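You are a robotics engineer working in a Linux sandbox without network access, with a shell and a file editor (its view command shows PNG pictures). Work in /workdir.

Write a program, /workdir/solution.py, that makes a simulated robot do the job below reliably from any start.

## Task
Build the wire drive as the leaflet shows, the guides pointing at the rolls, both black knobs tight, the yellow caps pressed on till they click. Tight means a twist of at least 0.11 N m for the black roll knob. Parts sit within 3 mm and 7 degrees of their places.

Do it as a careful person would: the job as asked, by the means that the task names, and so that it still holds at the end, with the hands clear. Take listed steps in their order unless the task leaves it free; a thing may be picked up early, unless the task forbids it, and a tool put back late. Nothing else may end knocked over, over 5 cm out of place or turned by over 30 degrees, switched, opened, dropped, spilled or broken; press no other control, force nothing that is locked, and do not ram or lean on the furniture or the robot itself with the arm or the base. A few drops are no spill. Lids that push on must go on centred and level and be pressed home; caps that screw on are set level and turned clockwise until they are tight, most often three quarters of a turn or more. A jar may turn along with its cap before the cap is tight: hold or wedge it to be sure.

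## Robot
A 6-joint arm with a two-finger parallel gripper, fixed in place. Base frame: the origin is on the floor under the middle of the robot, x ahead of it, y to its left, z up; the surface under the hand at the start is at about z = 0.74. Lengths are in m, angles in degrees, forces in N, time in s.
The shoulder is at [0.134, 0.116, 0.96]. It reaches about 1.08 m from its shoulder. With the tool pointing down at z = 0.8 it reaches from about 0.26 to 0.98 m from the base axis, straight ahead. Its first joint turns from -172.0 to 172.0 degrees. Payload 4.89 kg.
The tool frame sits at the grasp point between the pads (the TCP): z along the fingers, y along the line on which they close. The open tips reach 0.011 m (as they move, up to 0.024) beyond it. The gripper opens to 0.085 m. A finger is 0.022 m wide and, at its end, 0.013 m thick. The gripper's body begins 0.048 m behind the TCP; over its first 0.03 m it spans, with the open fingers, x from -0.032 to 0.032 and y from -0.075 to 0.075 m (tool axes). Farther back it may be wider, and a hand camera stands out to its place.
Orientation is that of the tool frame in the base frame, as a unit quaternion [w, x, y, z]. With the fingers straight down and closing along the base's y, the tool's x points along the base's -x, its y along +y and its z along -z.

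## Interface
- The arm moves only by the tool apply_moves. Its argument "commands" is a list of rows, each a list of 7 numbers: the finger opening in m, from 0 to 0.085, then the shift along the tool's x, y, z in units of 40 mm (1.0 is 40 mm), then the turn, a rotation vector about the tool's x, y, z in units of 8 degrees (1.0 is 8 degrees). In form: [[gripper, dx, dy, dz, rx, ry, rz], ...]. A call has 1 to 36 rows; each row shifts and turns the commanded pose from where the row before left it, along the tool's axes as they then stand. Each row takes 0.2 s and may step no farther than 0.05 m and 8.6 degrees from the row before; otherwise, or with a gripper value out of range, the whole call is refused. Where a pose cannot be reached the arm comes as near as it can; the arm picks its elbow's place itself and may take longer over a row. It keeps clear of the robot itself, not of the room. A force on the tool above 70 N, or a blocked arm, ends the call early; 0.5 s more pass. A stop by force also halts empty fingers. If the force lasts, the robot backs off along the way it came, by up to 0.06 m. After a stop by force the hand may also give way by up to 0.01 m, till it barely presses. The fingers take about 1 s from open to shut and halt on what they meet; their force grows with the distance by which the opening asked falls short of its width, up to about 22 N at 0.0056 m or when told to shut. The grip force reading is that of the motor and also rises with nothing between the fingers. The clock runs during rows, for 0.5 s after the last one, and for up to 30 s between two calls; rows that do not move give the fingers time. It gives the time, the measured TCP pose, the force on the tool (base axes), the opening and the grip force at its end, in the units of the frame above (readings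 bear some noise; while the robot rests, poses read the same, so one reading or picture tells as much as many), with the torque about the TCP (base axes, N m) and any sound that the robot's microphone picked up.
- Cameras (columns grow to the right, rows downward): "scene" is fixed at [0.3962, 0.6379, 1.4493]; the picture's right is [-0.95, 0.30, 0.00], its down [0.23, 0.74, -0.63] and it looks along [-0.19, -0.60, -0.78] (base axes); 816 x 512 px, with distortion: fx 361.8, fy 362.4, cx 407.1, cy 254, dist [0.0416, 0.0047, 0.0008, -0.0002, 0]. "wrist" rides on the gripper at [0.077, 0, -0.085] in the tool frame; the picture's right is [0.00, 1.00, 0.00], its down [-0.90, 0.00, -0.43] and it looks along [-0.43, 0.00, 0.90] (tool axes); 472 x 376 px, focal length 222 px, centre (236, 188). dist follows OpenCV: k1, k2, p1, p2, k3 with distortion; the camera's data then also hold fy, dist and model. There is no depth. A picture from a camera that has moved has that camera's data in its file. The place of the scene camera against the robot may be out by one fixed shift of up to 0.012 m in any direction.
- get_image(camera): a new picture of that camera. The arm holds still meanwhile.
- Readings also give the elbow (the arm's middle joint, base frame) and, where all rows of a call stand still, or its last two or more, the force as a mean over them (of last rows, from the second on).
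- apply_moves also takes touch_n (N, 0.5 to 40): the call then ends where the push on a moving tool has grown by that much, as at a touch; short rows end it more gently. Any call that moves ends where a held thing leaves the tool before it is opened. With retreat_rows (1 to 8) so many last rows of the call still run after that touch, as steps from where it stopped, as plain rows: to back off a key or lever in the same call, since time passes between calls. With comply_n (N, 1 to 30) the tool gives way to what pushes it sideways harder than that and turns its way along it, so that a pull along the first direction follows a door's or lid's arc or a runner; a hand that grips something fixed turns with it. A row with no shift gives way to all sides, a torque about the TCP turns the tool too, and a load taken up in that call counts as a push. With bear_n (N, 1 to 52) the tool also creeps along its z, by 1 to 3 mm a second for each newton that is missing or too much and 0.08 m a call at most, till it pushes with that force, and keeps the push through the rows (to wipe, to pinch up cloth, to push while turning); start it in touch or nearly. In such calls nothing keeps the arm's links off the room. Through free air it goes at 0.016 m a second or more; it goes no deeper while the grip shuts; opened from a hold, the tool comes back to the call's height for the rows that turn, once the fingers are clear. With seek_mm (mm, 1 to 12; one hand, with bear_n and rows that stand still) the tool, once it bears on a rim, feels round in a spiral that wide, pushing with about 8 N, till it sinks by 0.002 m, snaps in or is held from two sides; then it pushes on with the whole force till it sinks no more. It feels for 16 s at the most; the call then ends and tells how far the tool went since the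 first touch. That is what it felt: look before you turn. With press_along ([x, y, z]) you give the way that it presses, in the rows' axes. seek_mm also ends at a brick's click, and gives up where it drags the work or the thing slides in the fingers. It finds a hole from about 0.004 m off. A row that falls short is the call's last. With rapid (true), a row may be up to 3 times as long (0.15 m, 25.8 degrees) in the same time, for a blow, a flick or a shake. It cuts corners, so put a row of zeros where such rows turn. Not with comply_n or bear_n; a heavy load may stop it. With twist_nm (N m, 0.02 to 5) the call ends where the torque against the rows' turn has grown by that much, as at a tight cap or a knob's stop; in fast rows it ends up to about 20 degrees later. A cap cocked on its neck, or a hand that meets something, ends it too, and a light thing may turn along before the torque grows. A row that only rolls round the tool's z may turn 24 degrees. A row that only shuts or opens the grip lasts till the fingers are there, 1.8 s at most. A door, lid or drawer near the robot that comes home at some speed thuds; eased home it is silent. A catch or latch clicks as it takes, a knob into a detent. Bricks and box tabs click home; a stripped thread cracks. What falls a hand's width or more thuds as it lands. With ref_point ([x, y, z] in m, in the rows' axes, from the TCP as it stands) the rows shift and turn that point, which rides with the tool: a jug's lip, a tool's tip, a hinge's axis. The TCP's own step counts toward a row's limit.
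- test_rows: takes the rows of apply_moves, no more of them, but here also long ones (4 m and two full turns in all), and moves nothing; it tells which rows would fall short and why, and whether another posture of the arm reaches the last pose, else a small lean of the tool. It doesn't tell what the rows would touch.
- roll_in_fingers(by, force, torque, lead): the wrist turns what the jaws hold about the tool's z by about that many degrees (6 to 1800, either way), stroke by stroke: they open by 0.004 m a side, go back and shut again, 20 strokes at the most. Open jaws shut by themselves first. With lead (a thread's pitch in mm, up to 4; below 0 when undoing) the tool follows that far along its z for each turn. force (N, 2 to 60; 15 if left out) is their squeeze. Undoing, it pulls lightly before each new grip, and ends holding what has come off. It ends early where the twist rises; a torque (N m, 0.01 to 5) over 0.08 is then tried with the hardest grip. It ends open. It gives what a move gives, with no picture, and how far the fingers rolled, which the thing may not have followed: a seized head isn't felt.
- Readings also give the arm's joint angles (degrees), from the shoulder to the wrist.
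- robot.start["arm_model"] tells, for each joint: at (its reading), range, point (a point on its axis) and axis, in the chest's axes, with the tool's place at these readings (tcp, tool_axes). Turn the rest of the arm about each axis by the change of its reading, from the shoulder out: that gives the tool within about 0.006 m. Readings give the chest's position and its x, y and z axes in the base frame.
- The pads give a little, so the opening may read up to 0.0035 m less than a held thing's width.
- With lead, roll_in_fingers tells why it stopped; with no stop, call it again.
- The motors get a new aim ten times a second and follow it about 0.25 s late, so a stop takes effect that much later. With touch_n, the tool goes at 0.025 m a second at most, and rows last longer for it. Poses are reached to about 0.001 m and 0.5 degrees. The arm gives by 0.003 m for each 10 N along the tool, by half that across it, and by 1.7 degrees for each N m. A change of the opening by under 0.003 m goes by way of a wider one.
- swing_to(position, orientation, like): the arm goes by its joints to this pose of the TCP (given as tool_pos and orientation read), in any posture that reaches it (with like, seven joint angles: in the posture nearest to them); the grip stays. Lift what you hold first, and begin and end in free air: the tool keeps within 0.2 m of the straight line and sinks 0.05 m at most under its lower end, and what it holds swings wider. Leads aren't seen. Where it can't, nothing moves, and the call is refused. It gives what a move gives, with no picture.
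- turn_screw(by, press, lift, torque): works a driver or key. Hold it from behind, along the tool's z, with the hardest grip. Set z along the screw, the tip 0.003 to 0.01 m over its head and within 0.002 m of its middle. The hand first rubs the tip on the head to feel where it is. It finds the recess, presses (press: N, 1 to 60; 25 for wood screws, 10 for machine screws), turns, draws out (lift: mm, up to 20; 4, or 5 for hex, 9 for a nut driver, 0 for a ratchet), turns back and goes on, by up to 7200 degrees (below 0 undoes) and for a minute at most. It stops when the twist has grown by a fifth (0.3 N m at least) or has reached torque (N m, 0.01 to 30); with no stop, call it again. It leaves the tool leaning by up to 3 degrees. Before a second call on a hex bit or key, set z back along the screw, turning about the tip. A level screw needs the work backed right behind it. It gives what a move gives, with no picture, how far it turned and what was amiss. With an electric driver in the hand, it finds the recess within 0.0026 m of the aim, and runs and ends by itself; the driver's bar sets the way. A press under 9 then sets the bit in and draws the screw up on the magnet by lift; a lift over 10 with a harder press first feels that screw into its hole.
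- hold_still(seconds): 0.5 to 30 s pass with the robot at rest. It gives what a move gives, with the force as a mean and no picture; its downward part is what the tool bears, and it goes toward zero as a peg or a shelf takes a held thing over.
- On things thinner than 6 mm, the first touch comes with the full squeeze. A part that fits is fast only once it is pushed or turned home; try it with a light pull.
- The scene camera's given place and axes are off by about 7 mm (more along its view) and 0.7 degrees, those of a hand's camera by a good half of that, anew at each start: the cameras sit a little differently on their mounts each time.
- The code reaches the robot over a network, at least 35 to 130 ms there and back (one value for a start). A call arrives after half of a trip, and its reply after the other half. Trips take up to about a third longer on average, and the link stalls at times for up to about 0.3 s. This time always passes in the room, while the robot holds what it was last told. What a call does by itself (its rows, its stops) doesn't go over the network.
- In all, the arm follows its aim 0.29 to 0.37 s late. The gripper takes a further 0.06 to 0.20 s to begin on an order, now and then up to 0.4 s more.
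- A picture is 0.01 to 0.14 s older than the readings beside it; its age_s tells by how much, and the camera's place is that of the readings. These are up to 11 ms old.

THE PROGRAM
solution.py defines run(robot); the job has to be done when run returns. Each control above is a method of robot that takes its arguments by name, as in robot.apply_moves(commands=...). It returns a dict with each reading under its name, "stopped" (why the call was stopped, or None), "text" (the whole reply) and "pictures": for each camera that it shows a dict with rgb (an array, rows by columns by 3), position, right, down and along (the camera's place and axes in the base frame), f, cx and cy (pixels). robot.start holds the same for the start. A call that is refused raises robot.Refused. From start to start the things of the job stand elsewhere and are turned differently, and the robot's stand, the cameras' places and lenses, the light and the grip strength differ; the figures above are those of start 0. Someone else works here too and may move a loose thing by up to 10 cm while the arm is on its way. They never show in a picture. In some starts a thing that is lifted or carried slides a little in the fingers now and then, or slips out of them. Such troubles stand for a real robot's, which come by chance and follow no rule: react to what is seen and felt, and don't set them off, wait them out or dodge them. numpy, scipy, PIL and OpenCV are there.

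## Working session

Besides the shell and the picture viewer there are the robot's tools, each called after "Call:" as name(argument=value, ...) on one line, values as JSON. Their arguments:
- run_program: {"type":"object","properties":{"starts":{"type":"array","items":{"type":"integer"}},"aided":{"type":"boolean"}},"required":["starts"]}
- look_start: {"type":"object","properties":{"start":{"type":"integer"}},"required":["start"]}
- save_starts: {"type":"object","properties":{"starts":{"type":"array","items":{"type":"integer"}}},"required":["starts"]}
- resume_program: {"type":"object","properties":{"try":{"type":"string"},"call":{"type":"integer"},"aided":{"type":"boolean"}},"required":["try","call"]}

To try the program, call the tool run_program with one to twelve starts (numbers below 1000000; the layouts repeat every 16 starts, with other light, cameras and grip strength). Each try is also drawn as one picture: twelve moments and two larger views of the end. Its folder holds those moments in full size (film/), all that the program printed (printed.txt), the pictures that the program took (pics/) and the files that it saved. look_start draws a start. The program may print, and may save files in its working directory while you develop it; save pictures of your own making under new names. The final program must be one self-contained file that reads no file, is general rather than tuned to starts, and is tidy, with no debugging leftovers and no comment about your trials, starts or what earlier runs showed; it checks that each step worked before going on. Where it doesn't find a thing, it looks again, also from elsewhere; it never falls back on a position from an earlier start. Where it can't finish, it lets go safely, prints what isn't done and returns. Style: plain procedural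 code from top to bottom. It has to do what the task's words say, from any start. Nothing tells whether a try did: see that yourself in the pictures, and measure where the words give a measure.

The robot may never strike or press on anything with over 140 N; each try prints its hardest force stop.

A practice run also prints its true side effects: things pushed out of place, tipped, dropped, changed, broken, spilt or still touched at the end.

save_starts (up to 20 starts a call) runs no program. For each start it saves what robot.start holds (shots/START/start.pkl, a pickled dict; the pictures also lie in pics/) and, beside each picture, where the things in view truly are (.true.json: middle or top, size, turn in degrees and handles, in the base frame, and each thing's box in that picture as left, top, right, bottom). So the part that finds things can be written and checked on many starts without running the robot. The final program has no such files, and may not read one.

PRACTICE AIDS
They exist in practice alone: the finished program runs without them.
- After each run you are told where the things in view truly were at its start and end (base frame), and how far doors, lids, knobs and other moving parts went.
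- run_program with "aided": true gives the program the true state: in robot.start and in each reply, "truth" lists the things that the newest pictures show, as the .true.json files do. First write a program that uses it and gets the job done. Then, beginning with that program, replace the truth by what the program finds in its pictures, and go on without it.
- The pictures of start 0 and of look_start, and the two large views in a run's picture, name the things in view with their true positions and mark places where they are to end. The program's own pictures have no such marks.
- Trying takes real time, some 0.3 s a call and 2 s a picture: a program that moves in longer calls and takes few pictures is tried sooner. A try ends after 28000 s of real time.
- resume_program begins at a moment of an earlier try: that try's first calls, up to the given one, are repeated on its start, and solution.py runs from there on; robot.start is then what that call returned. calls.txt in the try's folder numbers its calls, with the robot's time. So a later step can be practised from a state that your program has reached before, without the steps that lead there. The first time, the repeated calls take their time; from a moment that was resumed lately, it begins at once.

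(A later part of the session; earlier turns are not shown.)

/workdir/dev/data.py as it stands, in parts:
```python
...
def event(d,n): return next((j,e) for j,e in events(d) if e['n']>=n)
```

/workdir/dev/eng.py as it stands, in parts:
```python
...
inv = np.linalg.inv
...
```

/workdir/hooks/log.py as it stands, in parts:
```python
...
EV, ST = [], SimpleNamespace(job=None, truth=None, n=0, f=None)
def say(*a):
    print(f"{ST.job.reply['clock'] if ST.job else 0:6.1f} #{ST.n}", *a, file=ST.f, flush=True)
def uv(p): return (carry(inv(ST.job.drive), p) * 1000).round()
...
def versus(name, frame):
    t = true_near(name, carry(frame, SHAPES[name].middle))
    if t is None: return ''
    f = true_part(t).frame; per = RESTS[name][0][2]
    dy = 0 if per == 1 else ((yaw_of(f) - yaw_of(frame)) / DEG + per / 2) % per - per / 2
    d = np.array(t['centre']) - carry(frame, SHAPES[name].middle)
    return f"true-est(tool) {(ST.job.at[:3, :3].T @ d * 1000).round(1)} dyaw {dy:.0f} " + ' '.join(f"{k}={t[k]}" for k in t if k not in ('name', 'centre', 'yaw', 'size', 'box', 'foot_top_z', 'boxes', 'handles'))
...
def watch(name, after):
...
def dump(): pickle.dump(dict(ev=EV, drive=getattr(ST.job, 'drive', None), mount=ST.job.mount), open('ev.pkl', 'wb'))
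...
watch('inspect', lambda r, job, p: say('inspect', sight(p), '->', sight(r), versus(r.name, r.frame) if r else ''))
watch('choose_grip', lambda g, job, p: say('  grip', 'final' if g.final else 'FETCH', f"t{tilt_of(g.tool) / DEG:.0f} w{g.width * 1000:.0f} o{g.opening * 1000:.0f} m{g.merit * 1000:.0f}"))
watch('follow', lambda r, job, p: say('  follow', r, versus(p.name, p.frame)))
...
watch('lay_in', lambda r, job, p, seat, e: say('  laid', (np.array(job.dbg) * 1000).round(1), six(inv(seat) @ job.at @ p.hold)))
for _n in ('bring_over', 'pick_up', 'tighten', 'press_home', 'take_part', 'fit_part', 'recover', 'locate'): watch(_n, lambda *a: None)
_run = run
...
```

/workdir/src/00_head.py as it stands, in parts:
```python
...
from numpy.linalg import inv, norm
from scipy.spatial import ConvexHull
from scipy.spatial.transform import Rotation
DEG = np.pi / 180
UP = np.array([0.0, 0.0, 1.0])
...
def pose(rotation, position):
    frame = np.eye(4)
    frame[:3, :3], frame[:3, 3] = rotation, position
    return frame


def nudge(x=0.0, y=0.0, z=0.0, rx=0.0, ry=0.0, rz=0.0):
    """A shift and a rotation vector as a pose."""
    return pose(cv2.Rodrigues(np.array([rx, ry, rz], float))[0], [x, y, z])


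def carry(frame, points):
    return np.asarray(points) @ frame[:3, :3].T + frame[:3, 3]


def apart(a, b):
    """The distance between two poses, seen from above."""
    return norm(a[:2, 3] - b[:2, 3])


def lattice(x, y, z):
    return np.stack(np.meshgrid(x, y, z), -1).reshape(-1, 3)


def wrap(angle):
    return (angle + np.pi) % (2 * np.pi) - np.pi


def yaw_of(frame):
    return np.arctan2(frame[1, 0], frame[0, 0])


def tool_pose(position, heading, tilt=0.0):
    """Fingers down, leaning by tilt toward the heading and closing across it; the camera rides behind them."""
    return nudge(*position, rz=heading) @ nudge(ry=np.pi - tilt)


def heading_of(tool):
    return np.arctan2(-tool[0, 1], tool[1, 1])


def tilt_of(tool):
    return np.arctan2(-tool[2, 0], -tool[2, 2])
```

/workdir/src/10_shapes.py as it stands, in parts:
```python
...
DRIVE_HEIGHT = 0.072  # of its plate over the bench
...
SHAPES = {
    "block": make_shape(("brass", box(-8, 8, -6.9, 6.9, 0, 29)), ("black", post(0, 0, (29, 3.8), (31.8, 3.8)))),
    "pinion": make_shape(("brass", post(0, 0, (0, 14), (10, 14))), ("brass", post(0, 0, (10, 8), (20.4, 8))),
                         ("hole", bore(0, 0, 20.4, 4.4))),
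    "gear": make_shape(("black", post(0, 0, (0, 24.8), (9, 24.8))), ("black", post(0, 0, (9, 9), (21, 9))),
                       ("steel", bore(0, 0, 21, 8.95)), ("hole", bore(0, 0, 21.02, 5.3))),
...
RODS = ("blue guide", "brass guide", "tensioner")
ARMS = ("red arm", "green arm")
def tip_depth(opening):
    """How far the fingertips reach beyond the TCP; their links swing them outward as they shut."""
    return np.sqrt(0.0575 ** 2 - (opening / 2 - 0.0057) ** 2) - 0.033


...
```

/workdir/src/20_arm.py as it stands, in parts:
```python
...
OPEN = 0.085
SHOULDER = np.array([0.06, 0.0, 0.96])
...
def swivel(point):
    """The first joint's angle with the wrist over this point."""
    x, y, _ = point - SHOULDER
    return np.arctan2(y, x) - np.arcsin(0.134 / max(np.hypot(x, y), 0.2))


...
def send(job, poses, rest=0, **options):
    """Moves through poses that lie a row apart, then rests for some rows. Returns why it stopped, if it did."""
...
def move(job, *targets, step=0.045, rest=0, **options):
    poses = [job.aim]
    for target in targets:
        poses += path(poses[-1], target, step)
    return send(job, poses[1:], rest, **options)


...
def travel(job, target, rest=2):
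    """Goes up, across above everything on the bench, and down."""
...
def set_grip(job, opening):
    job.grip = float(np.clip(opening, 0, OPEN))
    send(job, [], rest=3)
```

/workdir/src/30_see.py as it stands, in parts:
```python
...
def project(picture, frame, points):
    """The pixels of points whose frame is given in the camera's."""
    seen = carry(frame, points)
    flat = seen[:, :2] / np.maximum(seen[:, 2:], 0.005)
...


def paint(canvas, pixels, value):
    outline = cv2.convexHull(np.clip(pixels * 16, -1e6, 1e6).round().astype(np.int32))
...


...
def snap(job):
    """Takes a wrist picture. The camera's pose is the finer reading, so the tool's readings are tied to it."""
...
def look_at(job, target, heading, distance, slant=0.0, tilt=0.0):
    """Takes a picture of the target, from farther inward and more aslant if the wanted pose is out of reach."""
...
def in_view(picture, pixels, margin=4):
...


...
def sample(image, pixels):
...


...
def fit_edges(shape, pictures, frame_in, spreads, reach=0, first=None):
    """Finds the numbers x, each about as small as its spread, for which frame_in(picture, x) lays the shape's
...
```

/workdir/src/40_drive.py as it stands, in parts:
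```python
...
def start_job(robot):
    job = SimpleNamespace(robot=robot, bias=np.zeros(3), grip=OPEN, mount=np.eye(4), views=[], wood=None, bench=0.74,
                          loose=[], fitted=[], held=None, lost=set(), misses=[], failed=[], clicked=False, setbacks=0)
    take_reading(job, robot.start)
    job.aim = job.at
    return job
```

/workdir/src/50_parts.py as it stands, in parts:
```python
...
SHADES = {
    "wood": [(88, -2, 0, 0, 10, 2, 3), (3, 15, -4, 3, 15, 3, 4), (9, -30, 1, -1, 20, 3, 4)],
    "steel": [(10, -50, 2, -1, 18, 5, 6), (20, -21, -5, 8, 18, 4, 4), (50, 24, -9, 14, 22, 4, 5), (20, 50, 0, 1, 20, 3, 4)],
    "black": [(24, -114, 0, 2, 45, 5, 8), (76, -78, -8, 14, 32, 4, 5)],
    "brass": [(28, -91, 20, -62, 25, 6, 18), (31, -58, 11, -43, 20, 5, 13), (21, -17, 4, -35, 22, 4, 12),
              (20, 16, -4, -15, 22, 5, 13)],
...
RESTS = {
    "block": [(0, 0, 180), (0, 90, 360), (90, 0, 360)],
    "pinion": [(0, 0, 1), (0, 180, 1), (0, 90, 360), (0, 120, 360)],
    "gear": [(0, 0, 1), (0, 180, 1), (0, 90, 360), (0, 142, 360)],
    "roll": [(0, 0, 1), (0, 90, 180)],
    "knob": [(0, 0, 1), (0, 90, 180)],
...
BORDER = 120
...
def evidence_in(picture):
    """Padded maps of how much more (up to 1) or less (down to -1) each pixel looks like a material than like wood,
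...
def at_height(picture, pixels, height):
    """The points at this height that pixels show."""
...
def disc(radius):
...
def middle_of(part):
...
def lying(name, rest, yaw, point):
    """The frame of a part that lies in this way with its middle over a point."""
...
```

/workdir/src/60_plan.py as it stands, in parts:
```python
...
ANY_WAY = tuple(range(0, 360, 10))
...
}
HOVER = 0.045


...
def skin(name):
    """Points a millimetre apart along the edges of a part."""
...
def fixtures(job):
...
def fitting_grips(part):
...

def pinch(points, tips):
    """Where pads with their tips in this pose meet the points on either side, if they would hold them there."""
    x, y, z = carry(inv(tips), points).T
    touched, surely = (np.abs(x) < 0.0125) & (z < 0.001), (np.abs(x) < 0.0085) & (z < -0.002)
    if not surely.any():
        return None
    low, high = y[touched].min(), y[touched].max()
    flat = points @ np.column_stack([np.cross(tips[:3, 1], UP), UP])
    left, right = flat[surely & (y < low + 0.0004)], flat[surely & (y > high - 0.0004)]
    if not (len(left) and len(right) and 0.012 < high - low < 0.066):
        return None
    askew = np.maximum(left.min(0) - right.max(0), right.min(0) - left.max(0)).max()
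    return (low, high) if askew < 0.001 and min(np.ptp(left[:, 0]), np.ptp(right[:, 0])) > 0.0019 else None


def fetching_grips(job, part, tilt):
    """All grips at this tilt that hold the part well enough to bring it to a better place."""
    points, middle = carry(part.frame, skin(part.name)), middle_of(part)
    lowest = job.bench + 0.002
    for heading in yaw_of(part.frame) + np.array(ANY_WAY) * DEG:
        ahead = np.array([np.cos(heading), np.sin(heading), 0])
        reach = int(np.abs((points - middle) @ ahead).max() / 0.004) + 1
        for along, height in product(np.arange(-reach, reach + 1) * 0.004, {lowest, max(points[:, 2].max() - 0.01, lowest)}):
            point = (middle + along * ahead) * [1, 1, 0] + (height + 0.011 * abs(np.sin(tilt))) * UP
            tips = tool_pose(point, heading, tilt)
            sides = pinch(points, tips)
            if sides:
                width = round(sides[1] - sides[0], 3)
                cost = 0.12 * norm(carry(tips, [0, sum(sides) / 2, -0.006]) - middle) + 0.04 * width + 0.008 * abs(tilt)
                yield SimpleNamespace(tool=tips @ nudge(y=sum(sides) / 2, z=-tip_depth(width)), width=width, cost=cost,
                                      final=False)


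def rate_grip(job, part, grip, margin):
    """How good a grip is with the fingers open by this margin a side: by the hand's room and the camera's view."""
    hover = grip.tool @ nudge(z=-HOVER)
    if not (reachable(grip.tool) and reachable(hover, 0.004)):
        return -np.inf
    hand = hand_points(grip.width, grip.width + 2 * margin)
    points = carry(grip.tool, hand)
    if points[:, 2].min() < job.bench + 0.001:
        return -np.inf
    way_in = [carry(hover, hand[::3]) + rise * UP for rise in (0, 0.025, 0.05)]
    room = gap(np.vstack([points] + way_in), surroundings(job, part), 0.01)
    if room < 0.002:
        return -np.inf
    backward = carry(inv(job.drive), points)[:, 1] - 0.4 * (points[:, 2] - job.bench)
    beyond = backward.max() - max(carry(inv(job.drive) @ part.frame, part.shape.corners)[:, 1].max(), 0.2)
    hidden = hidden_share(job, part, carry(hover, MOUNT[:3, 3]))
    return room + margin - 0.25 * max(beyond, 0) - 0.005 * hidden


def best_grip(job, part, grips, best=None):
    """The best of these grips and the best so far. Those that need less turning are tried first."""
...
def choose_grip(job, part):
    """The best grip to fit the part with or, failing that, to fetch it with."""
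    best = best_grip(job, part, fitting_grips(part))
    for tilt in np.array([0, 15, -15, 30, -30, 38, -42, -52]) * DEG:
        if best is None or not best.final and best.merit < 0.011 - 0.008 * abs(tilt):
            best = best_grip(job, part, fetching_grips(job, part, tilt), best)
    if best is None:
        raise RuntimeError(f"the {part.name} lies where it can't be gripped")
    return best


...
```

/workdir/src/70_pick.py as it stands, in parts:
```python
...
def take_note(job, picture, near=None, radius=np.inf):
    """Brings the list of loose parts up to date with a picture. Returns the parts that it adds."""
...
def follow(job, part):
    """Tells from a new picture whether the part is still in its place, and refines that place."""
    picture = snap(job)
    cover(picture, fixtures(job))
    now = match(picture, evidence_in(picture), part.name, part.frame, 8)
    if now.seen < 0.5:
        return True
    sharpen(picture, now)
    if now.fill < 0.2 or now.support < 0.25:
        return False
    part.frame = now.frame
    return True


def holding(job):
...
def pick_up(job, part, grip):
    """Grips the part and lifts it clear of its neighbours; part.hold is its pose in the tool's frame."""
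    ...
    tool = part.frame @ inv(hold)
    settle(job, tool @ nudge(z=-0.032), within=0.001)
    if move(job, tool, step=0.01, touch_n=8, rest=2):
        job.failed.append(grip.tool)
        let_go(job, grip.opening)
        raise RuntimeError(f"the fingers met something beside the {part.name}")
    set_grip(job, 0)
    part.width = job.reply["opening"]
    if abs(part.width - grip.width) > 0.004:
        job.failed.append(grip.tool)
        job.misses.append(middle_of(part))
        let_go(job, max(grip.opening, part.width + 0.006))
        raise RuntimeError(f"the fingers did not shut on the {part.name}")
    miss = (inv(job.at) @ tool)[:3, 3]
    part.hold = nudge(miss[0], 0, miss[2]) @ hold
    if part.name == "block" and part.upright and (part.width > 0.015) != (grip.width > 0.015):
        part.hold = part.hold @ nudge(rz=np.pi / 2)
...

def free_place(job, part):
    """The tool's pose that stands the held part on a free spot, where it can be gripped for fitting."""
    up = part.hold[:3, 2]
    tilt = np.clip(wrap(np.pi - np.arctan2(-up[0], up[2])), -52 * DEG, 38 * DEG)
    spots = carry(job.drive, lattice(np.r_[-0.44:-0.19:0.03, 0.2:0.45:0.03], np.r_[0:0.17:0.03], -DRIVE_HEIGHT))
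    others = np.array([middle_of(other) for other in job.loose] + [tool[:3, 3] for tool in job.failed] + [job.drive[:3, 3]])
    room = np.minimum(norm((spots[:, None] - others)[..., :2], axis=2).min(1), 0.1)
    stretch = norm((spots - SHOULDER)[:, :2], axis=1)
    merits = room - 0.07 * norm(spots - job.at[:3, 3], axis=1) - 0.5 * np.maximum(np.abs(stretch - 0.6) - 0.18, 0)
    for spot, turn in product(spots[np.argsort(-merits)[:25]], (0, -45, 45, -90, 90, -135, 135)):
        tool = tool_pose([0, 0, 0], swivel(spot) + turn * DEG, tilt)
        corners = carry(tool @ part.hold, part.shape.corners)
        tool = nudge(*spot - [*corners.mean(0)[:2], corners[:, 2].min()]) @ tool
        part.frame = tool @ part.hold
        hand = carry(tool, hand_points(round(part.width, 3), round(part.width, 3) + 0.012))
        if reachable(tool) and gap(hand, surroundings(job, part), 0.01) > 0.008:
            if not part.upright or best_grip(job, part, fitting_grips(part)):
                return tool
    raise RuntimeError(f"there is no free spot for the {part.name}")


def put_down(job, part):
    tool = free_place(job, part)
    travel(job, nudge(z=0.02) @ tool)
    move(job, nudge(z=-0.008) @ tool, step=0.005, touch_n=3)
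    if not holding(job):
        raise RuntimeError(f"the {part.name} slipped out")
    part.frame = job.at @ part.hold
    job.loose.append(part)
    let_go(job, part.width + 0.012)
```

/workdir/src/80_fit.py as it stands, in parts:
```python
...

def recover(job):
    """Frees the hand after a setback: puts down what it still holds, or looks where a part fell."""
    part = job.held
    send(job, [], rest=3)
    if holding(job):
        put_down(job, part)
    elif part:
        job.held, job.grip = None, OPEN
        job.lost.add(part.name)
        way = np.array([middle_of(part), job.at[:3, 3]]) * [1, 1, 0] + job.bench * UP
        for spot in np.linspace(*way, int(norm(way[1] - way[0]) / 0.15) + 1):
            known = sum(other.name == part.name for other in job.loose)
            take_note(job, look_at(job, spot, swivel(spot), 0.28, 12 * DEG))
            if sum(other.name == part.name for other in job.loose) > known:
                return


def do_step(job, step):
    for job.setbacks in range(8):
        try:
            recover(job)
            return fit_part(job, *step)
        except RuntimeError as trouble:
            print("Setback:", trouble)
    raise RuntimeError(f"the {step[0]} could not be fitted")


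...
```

```bash
cd /workdir; cat > src/75_stray.py <<'EOF'
# ---------------------------------------------------------------- finding a part that lies anyhow on the drive

CELL, FIRST_CELL, CELL_COUNTS = 0.002, np.array([-0.14, -0.08, -0.006]), (140, 116, 38)
CELLS = FIRST_CELL + CELL * np.indices(CELL_COUNTS).reshape(3, -1).T


def novelties(job, old, new, likeness):
    """The pixels that show neither the bare drive, as an old picture from the same place has it, nor a fitted part."""
    pixels = np.moveaxis(np.indices(new.covered.shape)[::-1], 0, -1)
    points = at_height(new, pixels, job.drive[2, 3] + 0.01).reshape(-1, 3)
    before = sample(old.rgb, project(old, inv(old.given @ job.mount), points).reshape(pixels.shape))
    before, now = cv2.GaussianBlur(before, (0, 0), 0.8), cv2.GaussianBlur(new.rgb, (0, 0), 0.8)
    change = np.maximum(now - cv2.dilate(before, disc(1)), cv2.erode(before, disc(1)) - now).max(2)
    novel = change > 0.08 * (before.mean(2) + 60)
    for part in job.fitted:
        for material, solid in zip(part.shape.materials, part.shape.solids):
            area = np.zeros(novel.shape, np.uint8)
            paint(area, project(new, inv(new.camera) @ part.frame, solid), 1)
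            novel &= ~((cv2.dilate(area, disc(2)) > 0) & likeness.get(material, True))
    return novel


def votes_for(job, pictures, materials):
    """For each material and each cell of the room over the plate, how far the pictures agree that it's new there."""
    votes, counts = np.zeros((len(materials), len(CELLS)), np.float32), np.zeros(len(CELLS))
    for old, new in zip(job.views, pictures):
        evidence = {key: value[BORDER:-BORDER, BORDER:-BORDER] for key, value in evidence_in(new).items()}
        likeness = {key: evidence[key] > np.maximum(evidence["any"] - 0.5, -0.4) for key in SHADES if key != "wood"}
        novel = novelties(job, old, new, likeness)
        pixels = project(new, inv(new.camera) @ job.drive, CELLS)
        seen = in_view(new, pixels)
        x, y = pixels[seen].round().astype(int).T
        counts += seen
        for k, material in enumerate(materials):
            votes[k, seen] += np.where(novel, 0.1 + 0.9 * likeness[material], 0.5 * likeness[material] - 1)[y, x]
    votes = np.where(counts > 1, votes / np.maximum(counts, 3), -1)
    for thing in fixtures(job):
        local = carry(inv(thing.frame) @ job.drive, CELLS)
        for solid, planes in zip(thing.shape.solids, thing.shape.planes):
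            near = np.flatnonzero(((local > solid.min(0)) & (local < solid.max(0))).all(1))
            votes[:, near[(local[near] @ planes[:, :3].T + planes[:, 3]).max(1) < -0.001]] = -1
    return gaussian_filter(votes.reshape(-1, *CELL_COUNTS), (0, 0.7, 0.7, 0.7))


@cache
def probes(name):
    """Points just under the skin of a part, from its middle, with their materials."""
    shape, chance = SHAPES[name], np.random.default_rng(0)
    points = chance.uniform(shape.corners.min(0), shape.corners.max(0), (4000, 3))
    depths = np.array([-(points @ planes[:, :3].T + planes[:, 3]).max(1) for planes in shape.planes])
    solid = (depths.max(0) > 0.0007) & (depths.max(0) < 0.003)
    if name == "roll":
        solid &= norm(points[:, :2], axis=1) > 0.0105
    return points[solid][:150] - shape.middle, np.array(shape.materials)[depths.argmax(0)[solid][:150]]


def likely_poses(votes, materials, name):
    """Climbs from many random poses to those where the part gathers most votes. Returns distinct ones, best first."""
    (points, stuff), chance, count = probes(name), np.random.default_rng(0), 500
    layers = [materials.index(material) for material in stuff]
    blurred = gaussian_filter(votes.max(0), 2).ravel()
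    turns, middles = Rotation.random(count, chance).as_matrix(), CELLS[chance.choice(np.argsort(-blurred)[:2500], count)]
    scores = np.full(count, -np.inf)
    for spread in np.geomspace(1, 0.06, 160):
        new_turns = Rotation.from_rotvec(chance.normal(0, 0.5 * spread, (count, 3))).as_matrix() @ turns
        new_middles = middles + chance.normal(0, 0.005 * spread, (count, 3))
        cells = (points @ new_turns.transpose(0, 2, 1) + new_middles[:, None] - FIRST_CELL) / CELL
        x, y, z = np.clip(cells.round().astype(int), 0, np.array(CELL_COUNTS) - 1).transpose(2, 0, 1)
        new_scores = votes[layers, x, y, z].mean(1)
        better = new_scores > scores
        turns[better], middles[better], scores[better] = new_turns[better], new_middles[better], new_scores[better]
    found = []
    for k in np.argsort(-scores):
        frame = pose(turns[k], middles[k]) @ nudge(*-SHAPES[name].middle)
        if len(found) < 8 and all(mismatch(name, frame, other) > 0.003 for _, other in found):
            found.append((scores[k], frame))
    return found


@cache
def symmetries(name):
    """The turns that leave a part looking as it did."""
    if name in RODS:
        return np.array([nudge(rx=turn * DEG) for turn in range(0, 360, 3)])
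    turns = [nudge(rz=turn * DEG) for turn in range(0, 360, max(RESTS[name][0][2], 3))]
    over = nudge(z=2 * SHAPES[name].middle[2], rx=np.pi)
    return np.array(turns + [over @ turn for turn in turns if name == "roll"])


def mismatch(name, a, b):
    """How far the points of a part lie apart in two poses, at the most."""
    points = skin(name)[::25]
    offsets = np.c_[points, np.ones(len(points))] @ (a @ symmetries(name) - b).transpose(0, 2, 1)
    return norm(offsets, axis=2).max(1).min()


def stray_in(job, pictures, name):
    """The part of this kind that the pictures show on the drive, beside those fitted, if there is one."""
    shape, materials = SHAPES[name], sorted(set(probes(name)[1]))
    best = None
    for score, guess in likely_poses(votes_for(job, pictures, materials), materials, name):
        def frame_for(x):
            return job.drive @ guess @ nudge(*shape.middle) @ nudge(*x) @ nudge(*-shape.middle)

        x = None
        for _ in range(2):
            x, support = fit_edges(shape, pictures, lambda picture, x: inv(picture.camera) @ frame_for(x),
                                   3 * [0.002] + 3 * [0.15], first=x)
        if best is None or support + 0.5 * score > best.support + 0.5 * best.score:
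            frame = max(frame_for(x) @ symmetries(name), key=lambda frame: frame[2, 2] - abs(frame[2, 1]))
            best = SimpleNamespace(name=name, shape=shape, frame=frame, upright=False, support=support, score=score,
                                   seen=1, fill=0.5, grain=0.001)
    job.dbg = best
    return best if best.score > 0.15 and best.support > 0.15 else None


def search_drive(job, name):
    job.grip, pictures = OPEN, []
    for old in job.views:
        travel(job, old.tool)
        pictures.append(snap(job))
    return stray_in(job, pictures, name)


EOF
python3 - <<'EOF'
p='src/00_head.py';s=open(p).read()
s=s.replace('from scipy.spatial import','from scipy.ndimage import gaussian_filter\nfrom scipy.spatial import');open(p,'w').write(s)
p='src/60_plan.py';s=open(p).read()
a=s.index('def pinch');b=s.index('def rate_grip')
s=s[:a]+'''def pinch(points, tips):
    """Where pads with their tips in this pose meet the points on either side, and how ill they would hold them."""
    x, y, z = carry(inv(tips), points).T
    touched, surely = (np.abs(x) < 0.0125) & (z < 0.001), (np.abs(x) < 0.0085) & (z < -0.002)
    if not surely.any():
        return None
    low, high = y[touched].min(), y[touched].max()
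    flat = points @ np.column_stack([np.cross(tips[:3, 1], UP), UP])
    left, right = flat[surely & (y < low + 0.0004)], flat[surely & (y > high - 0.0004)]
    if not (len(left) and len(right) and 0.009 < high - low < 0.066):
        return None
    askew = np.maximum(left.min(0) - right.max(0), right.min(0) - left.max(0)).max()
    slight = min(np.ptp(left[:, 0]), np.ptp(right[:, 0])) < 0.0019 or high - low < 0.012
    return (low, high, 3 * max(askew - 0.0005, 0) + 0.012 * slight) if askew < 0.008 else None


def standing(part, hold, width):
    """The tool's pose that stands a part so held on the origin, as nearly upright as the hand's tilt allows.
    Also returns how far the part then still leans, and how far it hangs over the fingertips' lowest point."""
    tilt = np.clip(wrap(np.pi - np.arctan2(-hold[0, 2], hold[2, 2])), TILTS.min(), TILTS.max())
    tool = tool_pose([0, 0, 0], 0, tilt)
    corners = carry(tool @ hold, part.shape.corners)
    lowest = min(corners[:, 2].min(), -tip_depth(width) * np.cos(tilt) - 0.011 * abs(np.sin(tilt)))
    lean = np.arccos(np.clip((tool @ hold)[2, 2], -1, 1))
    return nudge(*-corners.mean(0)[:2], -lowest) @ tool, lean, corners[:, 2].min() - lowest


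def fetching_grips(part, tilt):
    """All grips at this tilt that hold the part well enough to stand it on a better place."""
    points, middle = carry(part.frame, skin(part.name)), middle_of(part)
    heights = np.arange(points[:, 2].min() + 0.002, points[:, 2].max() - 0.003, 0.004) + 0.011 * abs(np.sin(tilt))
    for heading in yaw_of(part.frame) + np.array(ANY_WAY) * DEG:
        ahead = np.array([np.cos(heading), np.sin(heading), 0])
        reach = int(np.abs((points - middle) @ ahead).max() / 0.004) + 1
        for along, height in product(np.arange(-reach, reach + 1) * 0.004, heights):
            tips = tool_pose((middle + along * ahead) * [1, 1, 0] + height * UP, heading, tilt)
            if found := pinch(points, tips):
                low, high, flaw = found
                width, pads = round(high - low, 3), tips @ nudge(y=(low + high) / 2, z=-0.006)
                tool = pads @ nudge(z=0.006 - tip_depth(width))
                _, lean, hang = standing(part, inv(tool) @ part.frame, width)
                cost = flaw + 0.12 * norm(pads[:3, 3] - middle) + 0.04 * width + 0.008 * abs(tilt) + 0.03 * lean + hang
                yield SimpleNamespace(tool=tool, width=width, cost=cost, final=False)


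'''+s[b:]
s=s.replace('HOVER = 0.045\n','TILTS = np.array([0, 15, -15, 30, -30, 38, -42, -52]) * DEG\nHOVER = 0.045\n')
s=s.replace('for tilt in np.array([0, 15, -15, 30, -30, 38, -42, -52]) * DEG:','for tilt in TILTS:').replace('fetching_grips(job, part, tilt), best','fetching_grips(part, tilt), best')
open(p,'w').write(s)
p='src/70_pick.py';s=open(p).read()
a=s.index('def free_place');b=s.index('def put_down')
s=s[:a]+'''def free_place(job, part):
    """The tool's pose that stands the held part on a free spot, where it can be gripped for fitting."""
    width = round(part.width, 3)
    stance, lean, _ = standing(part, part.hold, width)
    part.upright = lean < 30 * DEG
    spots = carry(job.drive, lattice(np.r_[-0.44:-0.19:0.03, 0.2:0.45:0.03], np.r_[0:0.17:0.03], -DRIVE_HEIGHT))
    others = [middle_of(other) for other in job.loose] + [frame[:3, 3] for frame in job.failed + [job.drive]]
    room = np.minimum(norm((spots[:, None] - others)[..., :2], axis=2).min(1), 0.1)
    stretch = norm((spots - SHOULDER)[:, :2], axis=1)
    merits = room - 0.07 * norm(spots - job.at[:3, 3], axis=1) - 0.5 * np.maximum(np.abs(stretch - 0.6) - 0.18, 0)
    for spot, turn in product(spots[np.argsort(-merits)[:25]], (0, -45, 45, -90, 90, -135, 135)):
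        tool = nudge(*spot, rz=swivel(spot) + turn * DEG) @ stance
        placed = SimpleNamespace(**{**vars(part), "frame": tool @ part.hold})
        if rate_grip(job, placed, SimpleNamespace(tool=nudge(z=0.003) @ tool, width=width), 0.006) > 0.013:
            if not part.upright or best_grip(job, placed, fitting_grips(placed)):
                return tool
    raise RuntimeError(f"there is no free spot for the {part.name}")


'''+s[b:]
s=s.replace('move(job, nudge(z=-0.008) @ tool, step=0.005, touch_n=3)','move(job, nudge(z=-0.012) @ tool, step=0.005, touch_n=3)')
s=s.replace('if abs(part.width - grip.width) > 0.004:','if part.width < 0.008 or abs(part.width - grip.width) > (0.004 if grip.final else 0.009):')
s=s.replace('''    if now.seen < 0.5:
        return True''','''    if now.seen < 0.5 or middle_of(part)[2] > job.drive[2, 3]:
        return True''')
open(p,'w').write(s)
p='src/80_fit.py';s=open(p).read()
a=s.index('def recover');b=s.index('def do_step')
s=s[:a]+'''def look_along(job, part):
    """Looks for a part that has slipped out, on the bench under the way that it was carried."""
    way = np.array([job.at[:3, 3], middle_of(part)]) * [1, 1, 0] + job.bench * UP
    known = sum(other.name == part.name for other in job.loose)
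    for spot in np.linspace(*way, int(norm(way[1] - way[0]) / 0.15) + 1):
        take_note(job, look_at(job, spot, swivel(spot), 0.28, 12 * DEG))
        if sum(other.name == part.name for other in job.loose) > known:
            return


def recover(job):
    """Puts things in order after a setback: frees the hand, looks where a part fell and takes it off the drive."""
    part = job.held
    send(job, [], rest=3)
    if holding(job):
        put_down(job, part)
    elif part:
        job.held, job.grip = None, OPEN
        job.lost.add(part.name)
        if min(apart(job.at, job.drive), apart(part.frame, job.drive)) < 0.22:
            job.stray = part.name
        look_along(job, part)
    if job.stray and (part := search_drive(job, job.stray)):
        pick_up(job, part, choose_grip(job, part))
        job.stray = None
        put_down(job, part)
    job.stray = None


'''+s[b:]
open(p,'w').write(s)
p='src/40_drive.py';s=open(p).read()
s=s.replace('held=None, lost=set(),','held=None, stray=None, lost=set(),');open(p,'w').write(s)
p='hooks/log.py';s=open(p).read()
s=s.replace("for _n in ('bring_over',","watch('stray_in', lambda r, job, pics, name: (say('  STRAY', name, bool(r), uv(middle_of(job.dbg)), f'sc{job.dbg.score:.2f} s{job.dbg.support:.2f} lean{np.arccos(np.clip(job.dbg.frame[2, 2], -1, 1)) / DEG:.0f}', versus(name, job.dbg.frame)), EV[-1].update(stray=name), dump()))\nfor _n in ('bring_over',")
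s=s.replace("""f"t{tilt_of(g.tool) / DEG:.0f} w""","""f"lean{np.arccos(np.clip(p.frame[2, 2], -1, 1)) / DEG:.0f} t{tilt_of(g.tool) / DEG:.0f} w""")
open(p,'w').write(s)
EOF
cat > hooks/drop.py <<'EOF'
# practice only: lets parts fall on purpose to try the recovery
_bring, _step = bring_over, do_step
DROP = SimpleNamespace(rng=None, due=False)
def bring_over(job, part, seat, entry):
    if DROP.due:
        DROP.due, r = False, DROP.rng
        spot = [r.uniform(-.09, .09), r.uniform(-.03, .09), 0] if r.random() < .7 else [r.choice([-1, 1]) * r.uniform(.15, .3), r.uniform(0, .1), 0]
        t = tool_pose(carry(job.drive, spot) + UP * r.uniform(.07, .083), heading_of(job.at), r.uniform(-.25, .25))
        travel(job, t); job.grip = part.width + .012
        send(job, [nudge(*r.normal(0, .008, 2)) @ t], rest=3); set_grip(job, 0)
        say('  DROPPED', part.name, (np.array(spot[:2]) * 1000).round())
        raise RuntimeError('test drop')
    _bring(job, part, seat, entry)
def do_step(job, step):
    if DROP.rng is None: DROP.rng = np.random.default_rng(int(job.robot.start['pictures']['wrist']['rgb'].sum()))
    DROP.due = DROP.rng.random() < P_DROP
    if step[0] == 'roll' and sum(p.name == 'gear' for p in job.fitted) < 2 or step[0] == 'cap' and sum(p.name in ARMS for p in job.fitted) < 2: return
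    try: _step(job, step)
    except (RuntimeError, LookupError) as e: say('GAVE UP', step[0], e); job.stray = None
P_DROP = .5
SEARCH = SEARCH[:5]
def print(*a, file=None, **k):
    if file: file.write(' '.join(map(str, a)) + '\n'); file.flush()
STEPS = [s for i, s in enumerate(STEPS) if i != 9]
EOF
dev/build.sh hooks/truth.py hooks/log.py hooks/drop.py
cat > dev/t17.py <<'EOF'
exec(open('/workdir/dev/data.py').read())
job,e=event('/workdir/runs/017_start55',30);job.aim=job.at
pics=[SimpleNamespace(**{**vars(p),'camera':p.given@job.mount,'wood':job.wood}) for p in job.views]
for n in ('block','red arm'):
    t=time.time();r=stray_in(job,pics,n);print(n,r,job.dbg.score,job.dbg.support,time.time()-t)
for name in SHAPES:
  if name in RESTS and name!='dog hole':
    for rest in RESTS[name][1:]:
        p=SimpleNamespace(name=name,shape=SHAPES[name],frame=lying(name,rest,1.,carry(job.drive,[.25,.05,-.072])),upright=False);t=time.time()
        try:
            g=choose_grip(job,p);p.hold=inv(g.tool)@p.frame;p.width=g.width;_,lean,hang=standing(p,p.hold,g.width);t2=free_place(job,p)
            print(name,rest[:2],f"t{tilt_of(g.tool)/DEG:.0f}>{tilt_of(t2)/DEG:.0f} w{g.width*1000:.0f} m{g.merit*1000:.0f} lean{lean/DEG:.0f} hang{hang*1000:.1f}",(carry(inv(p.hold),[0,0,tip_depth(g.width)])*1000).round(),f"{time.time()-t:.0f}s")
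        except RuntimeError as x: print(name,rest,x)
EOF
OMP_NUM_THREADS=1 timeout 570 python3 dev/t17.py
```

```text
1587 solution.py
block None -0.9392126272882232 0.177463 13.204768896102905
red arm None -0.5673606168798595 0.22606528 11.55057954788208
block (0, 90) t38>-52 w14 m7 lean0 hang0.0 [-1. -0. 12.] 4s
block (90, 0) t30>-52 w16 m6 lean8 hang0.0 [ 0.  1. 12.] 3s
pinion (0, 180) t38>-52 w28 m-37 lean90 hang0.0 [-4.  1. 12.] 11s
pinion (0, 90) t38>-52 w28 m7 lean0 hang0.0 [ 5. -0. 10.] 8s
pinion (0, 120) t38>-52 w28 m-8 lean30 hang0.0 [5. 0. 8.] 12s
gear (0, 180) t38>-52 w50 m-38 lean90 hang0.0 [-4.  1. 12.] 18s
gear (0, 90) t38>-52 w50 m6 lean0 hang0.0 [ 8. -0. 11.] 21s
gear (0, 142) t38>-52 w50 m-21 lean52 hang0.0 [ 6. -0. 12.] 21s
roll (0, 90) t38>-52 w37 m6 lean0 hang0.0 [ 6. -0. 10.] 8s
knob (0, 90) t38>-52 w25 m7 lean0 hang0.0 [ 4. -0.  9.] 6s
red arm (180, 0) t38>-52 w15 m-38 lean90 hang0.0 [-39.  -6.   5.] 15s
red arm (-90, 0) t-42>38 w28 m1 lean10 hang0.0 [-16. -24.   5.] 36s
green arm (180, 0) t38>-52 w15 m-39 lean90 hang0.0 [47. -6.  1.] 16s
green arm (-90, 0) t30>-52 w28 m4 lean8 hang0.0 [ 16. -22.   5.] 37s
cap (0, 90) t38>-52 w16 m4 lean0 hang2.9 [-1. -0.  6.] 3s
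```

```bash
cd /workdir && ls -la src dev hooks && wc -l src/*.py
```

```text
dev:
total 180
drwxr-xr-x  2 agent agent 4096 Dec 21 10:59 .
drwxr-xr-x 11 agent agent 4096 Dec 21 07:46 ..
-rw-r--r--  1 agent agent 2969 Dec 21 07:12 ba0.py
-rw-r--r--  1 agent agent 1714 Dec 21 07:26 base.py
-rwxr-xr-x  1 agent agent  180 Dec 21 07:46 build.sh
-rw-r--r--  1 agent agent 2167 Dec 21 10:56 data.py
-rw-r--r--  1 agent agent 1143 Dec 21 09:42 dbg.py
-rw-r--r--  1 agent agent 1492 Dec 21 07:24 drive0.pkl
-rw-r--r--  1 agent agent 1746 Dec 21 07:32 drive1.pkl
-rw-r--r--  1 agent agent 1938 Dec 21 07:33 drive2.pkl
-rw-r--r--  1 agent agent 3762 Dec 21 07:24 eng.py
-rw-r--r--  1 agent agent 2056 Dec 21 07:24 fitdrive.py
-rw-r--r--  1 agent agent 1185 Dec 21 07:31 fitdrive2.py
-rw-r--r--  1 agent agent 1081 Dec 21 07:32 fitdrive3.py
-rw-r--r--  1 agent agent 3550 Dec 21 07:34 fitparts.py
-rw-r--r--  1 agent agent 3452 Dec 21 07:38 fitparts2.py
-rw-r--r--  1 agent agent  814 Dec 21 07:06 geo.py
-rw-r--r--  1 agent agent  967 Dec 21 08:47 gmm.py
-rw-r--r--  1 agent agent  598 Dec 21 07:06 lay.py
-rw-r--r--  1 agent agent  485 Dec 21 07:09 leaf.py
-rw-r--r--  1 agent agent  630 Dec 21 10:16 lg.py
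-rw-r--r--  1 agent agent  985 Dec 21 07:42 lib.py
-rw-r--r--  1 agent agent  947 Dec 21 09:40 odd.py
-rw-r--r--  1 agent agent  665 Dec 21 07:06 ov.py
-rw-r--r--  1 agent agent  547 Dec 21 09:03 prof.py
-rw-r--r--  1 agent agent 3514 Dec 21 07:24 shape.py
-rw-r--r--  1 agent agent  875 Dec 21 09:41 sheet.py
-rw-r--r--  1 agent agent 1070 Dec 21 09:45 stat.py
-rw-r--r--  1 agent agent  821 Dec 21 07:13 t1.py
-rw-r--r--  1 agent agent  625 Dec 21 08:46 t10.py
-rw-r--r--  1 agent agent 1456 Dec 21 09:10 t11.py
-rw-r--r--  1 agent agent  594 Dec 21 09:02 t12.py
-rw-r--r--  1 agent agent  535 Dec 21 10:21 t13.py
-rw-r--r--  1 agent agent  863 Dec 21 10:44 t14.py
-rw-r--r--  1 agent agent  533 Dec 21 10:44 t15.py
-rw-r--r--  1 agent agent  251 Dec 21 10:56 t16.py
-rw-r--r--  1 agent agent 1013 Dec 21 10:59 t17.py
-rw-r--r--  1 agent agent   28 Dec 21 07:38 t2.py
-rw-r--r--  1 agent agent  425 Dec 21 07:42 t3.py
-rw-r--r--  1 agent agent  895 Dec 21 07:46 t4.py
-rw-r--r--  1 agent agent  808 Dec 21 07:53 t5.py
-rw-r--r--  1 agent agent 1124 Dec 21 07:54 t6.py
-rw-r--r--  1 agent agent 1969 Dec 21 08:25 t7.py
-rw-r--r--  1 agent agent 1052 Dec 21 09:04 t8.py
-rw-r--r--  1 agent agent 1658 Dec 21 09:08 t9.py

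hooks:
total 64
drwxr-xr-x  2 agent agent 4096 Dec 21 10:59 .
drwxr-xr-x 11 agent agent 4096 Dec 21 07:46 ..
-rw-r--r--  1 agent agent 1414 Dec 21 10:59 drop.py
-rw-r--r--  1 agent agent  717 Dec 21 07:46 h1.py
-rw-r--r--  1 agent agent 5023 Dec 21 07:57 h2.py
-rw-r--r--  1 agent agent 6081 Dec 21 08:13 h3.py
-rw-r--r--  1 agent agent  909 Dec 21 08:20 h4.py
-rw-r--r--  1 agent agent 6151 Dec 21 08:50 h5.py
-rw-r--r--  1 agent agent 1062 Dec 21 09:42 h6.py
-rw-r--r--  1 agent agent 4760 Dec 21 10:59 log.py
-rw-r--r--  1 agent agent   79 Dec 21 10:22 only.py
-rw-r--r--  1 agent agent  990 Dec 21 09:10 truth.py

src:
total 108
drwxr-xr-x  2 agent agent  4096 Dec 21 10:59 .
drwxr-xr-x 11 agent agent  4096 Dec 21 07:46 ..
-rw-r--r--  1 agent agent  1941 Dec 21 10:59 00_head.py
-rw-r--r--  1 agent agent  6207 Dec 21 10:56 10_shapes.py
-rw-r--r--  1 agent agent  4548 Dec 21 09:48 20_arm.py
-rw-r--r--  1 agent agent  8441 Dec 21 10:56 30_see.py
-rw-r--r--  1 agent agent  5651 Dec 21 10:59 40_drive.py
-rw-r--r--  1 agent agent 12356 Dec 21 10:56 50_parts.py
-rw-r--r--  1 agent agent  9347 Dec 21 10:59 60_plan.py
-rw-r--r--  1 agent agent  8407 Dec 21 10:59 70_pick.py
-rw-r--r--  1 agent agent  6725 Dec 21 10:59 75_stray.py
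-rw-r--r--  1 agent agent  9221 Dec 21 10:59 80_fit.py
   69 src/00_head.py
  118 src/10_shapes.py
  118 src/20_arm.py
  166 src/30_see.py
  104 src/40_drive.py
  227 src/50_parts.py
  179 src/60_plan.py
  176 src/70_pick.py
  124 src/75_stray.py
  214 src/80_fit.py
 1495 total
```

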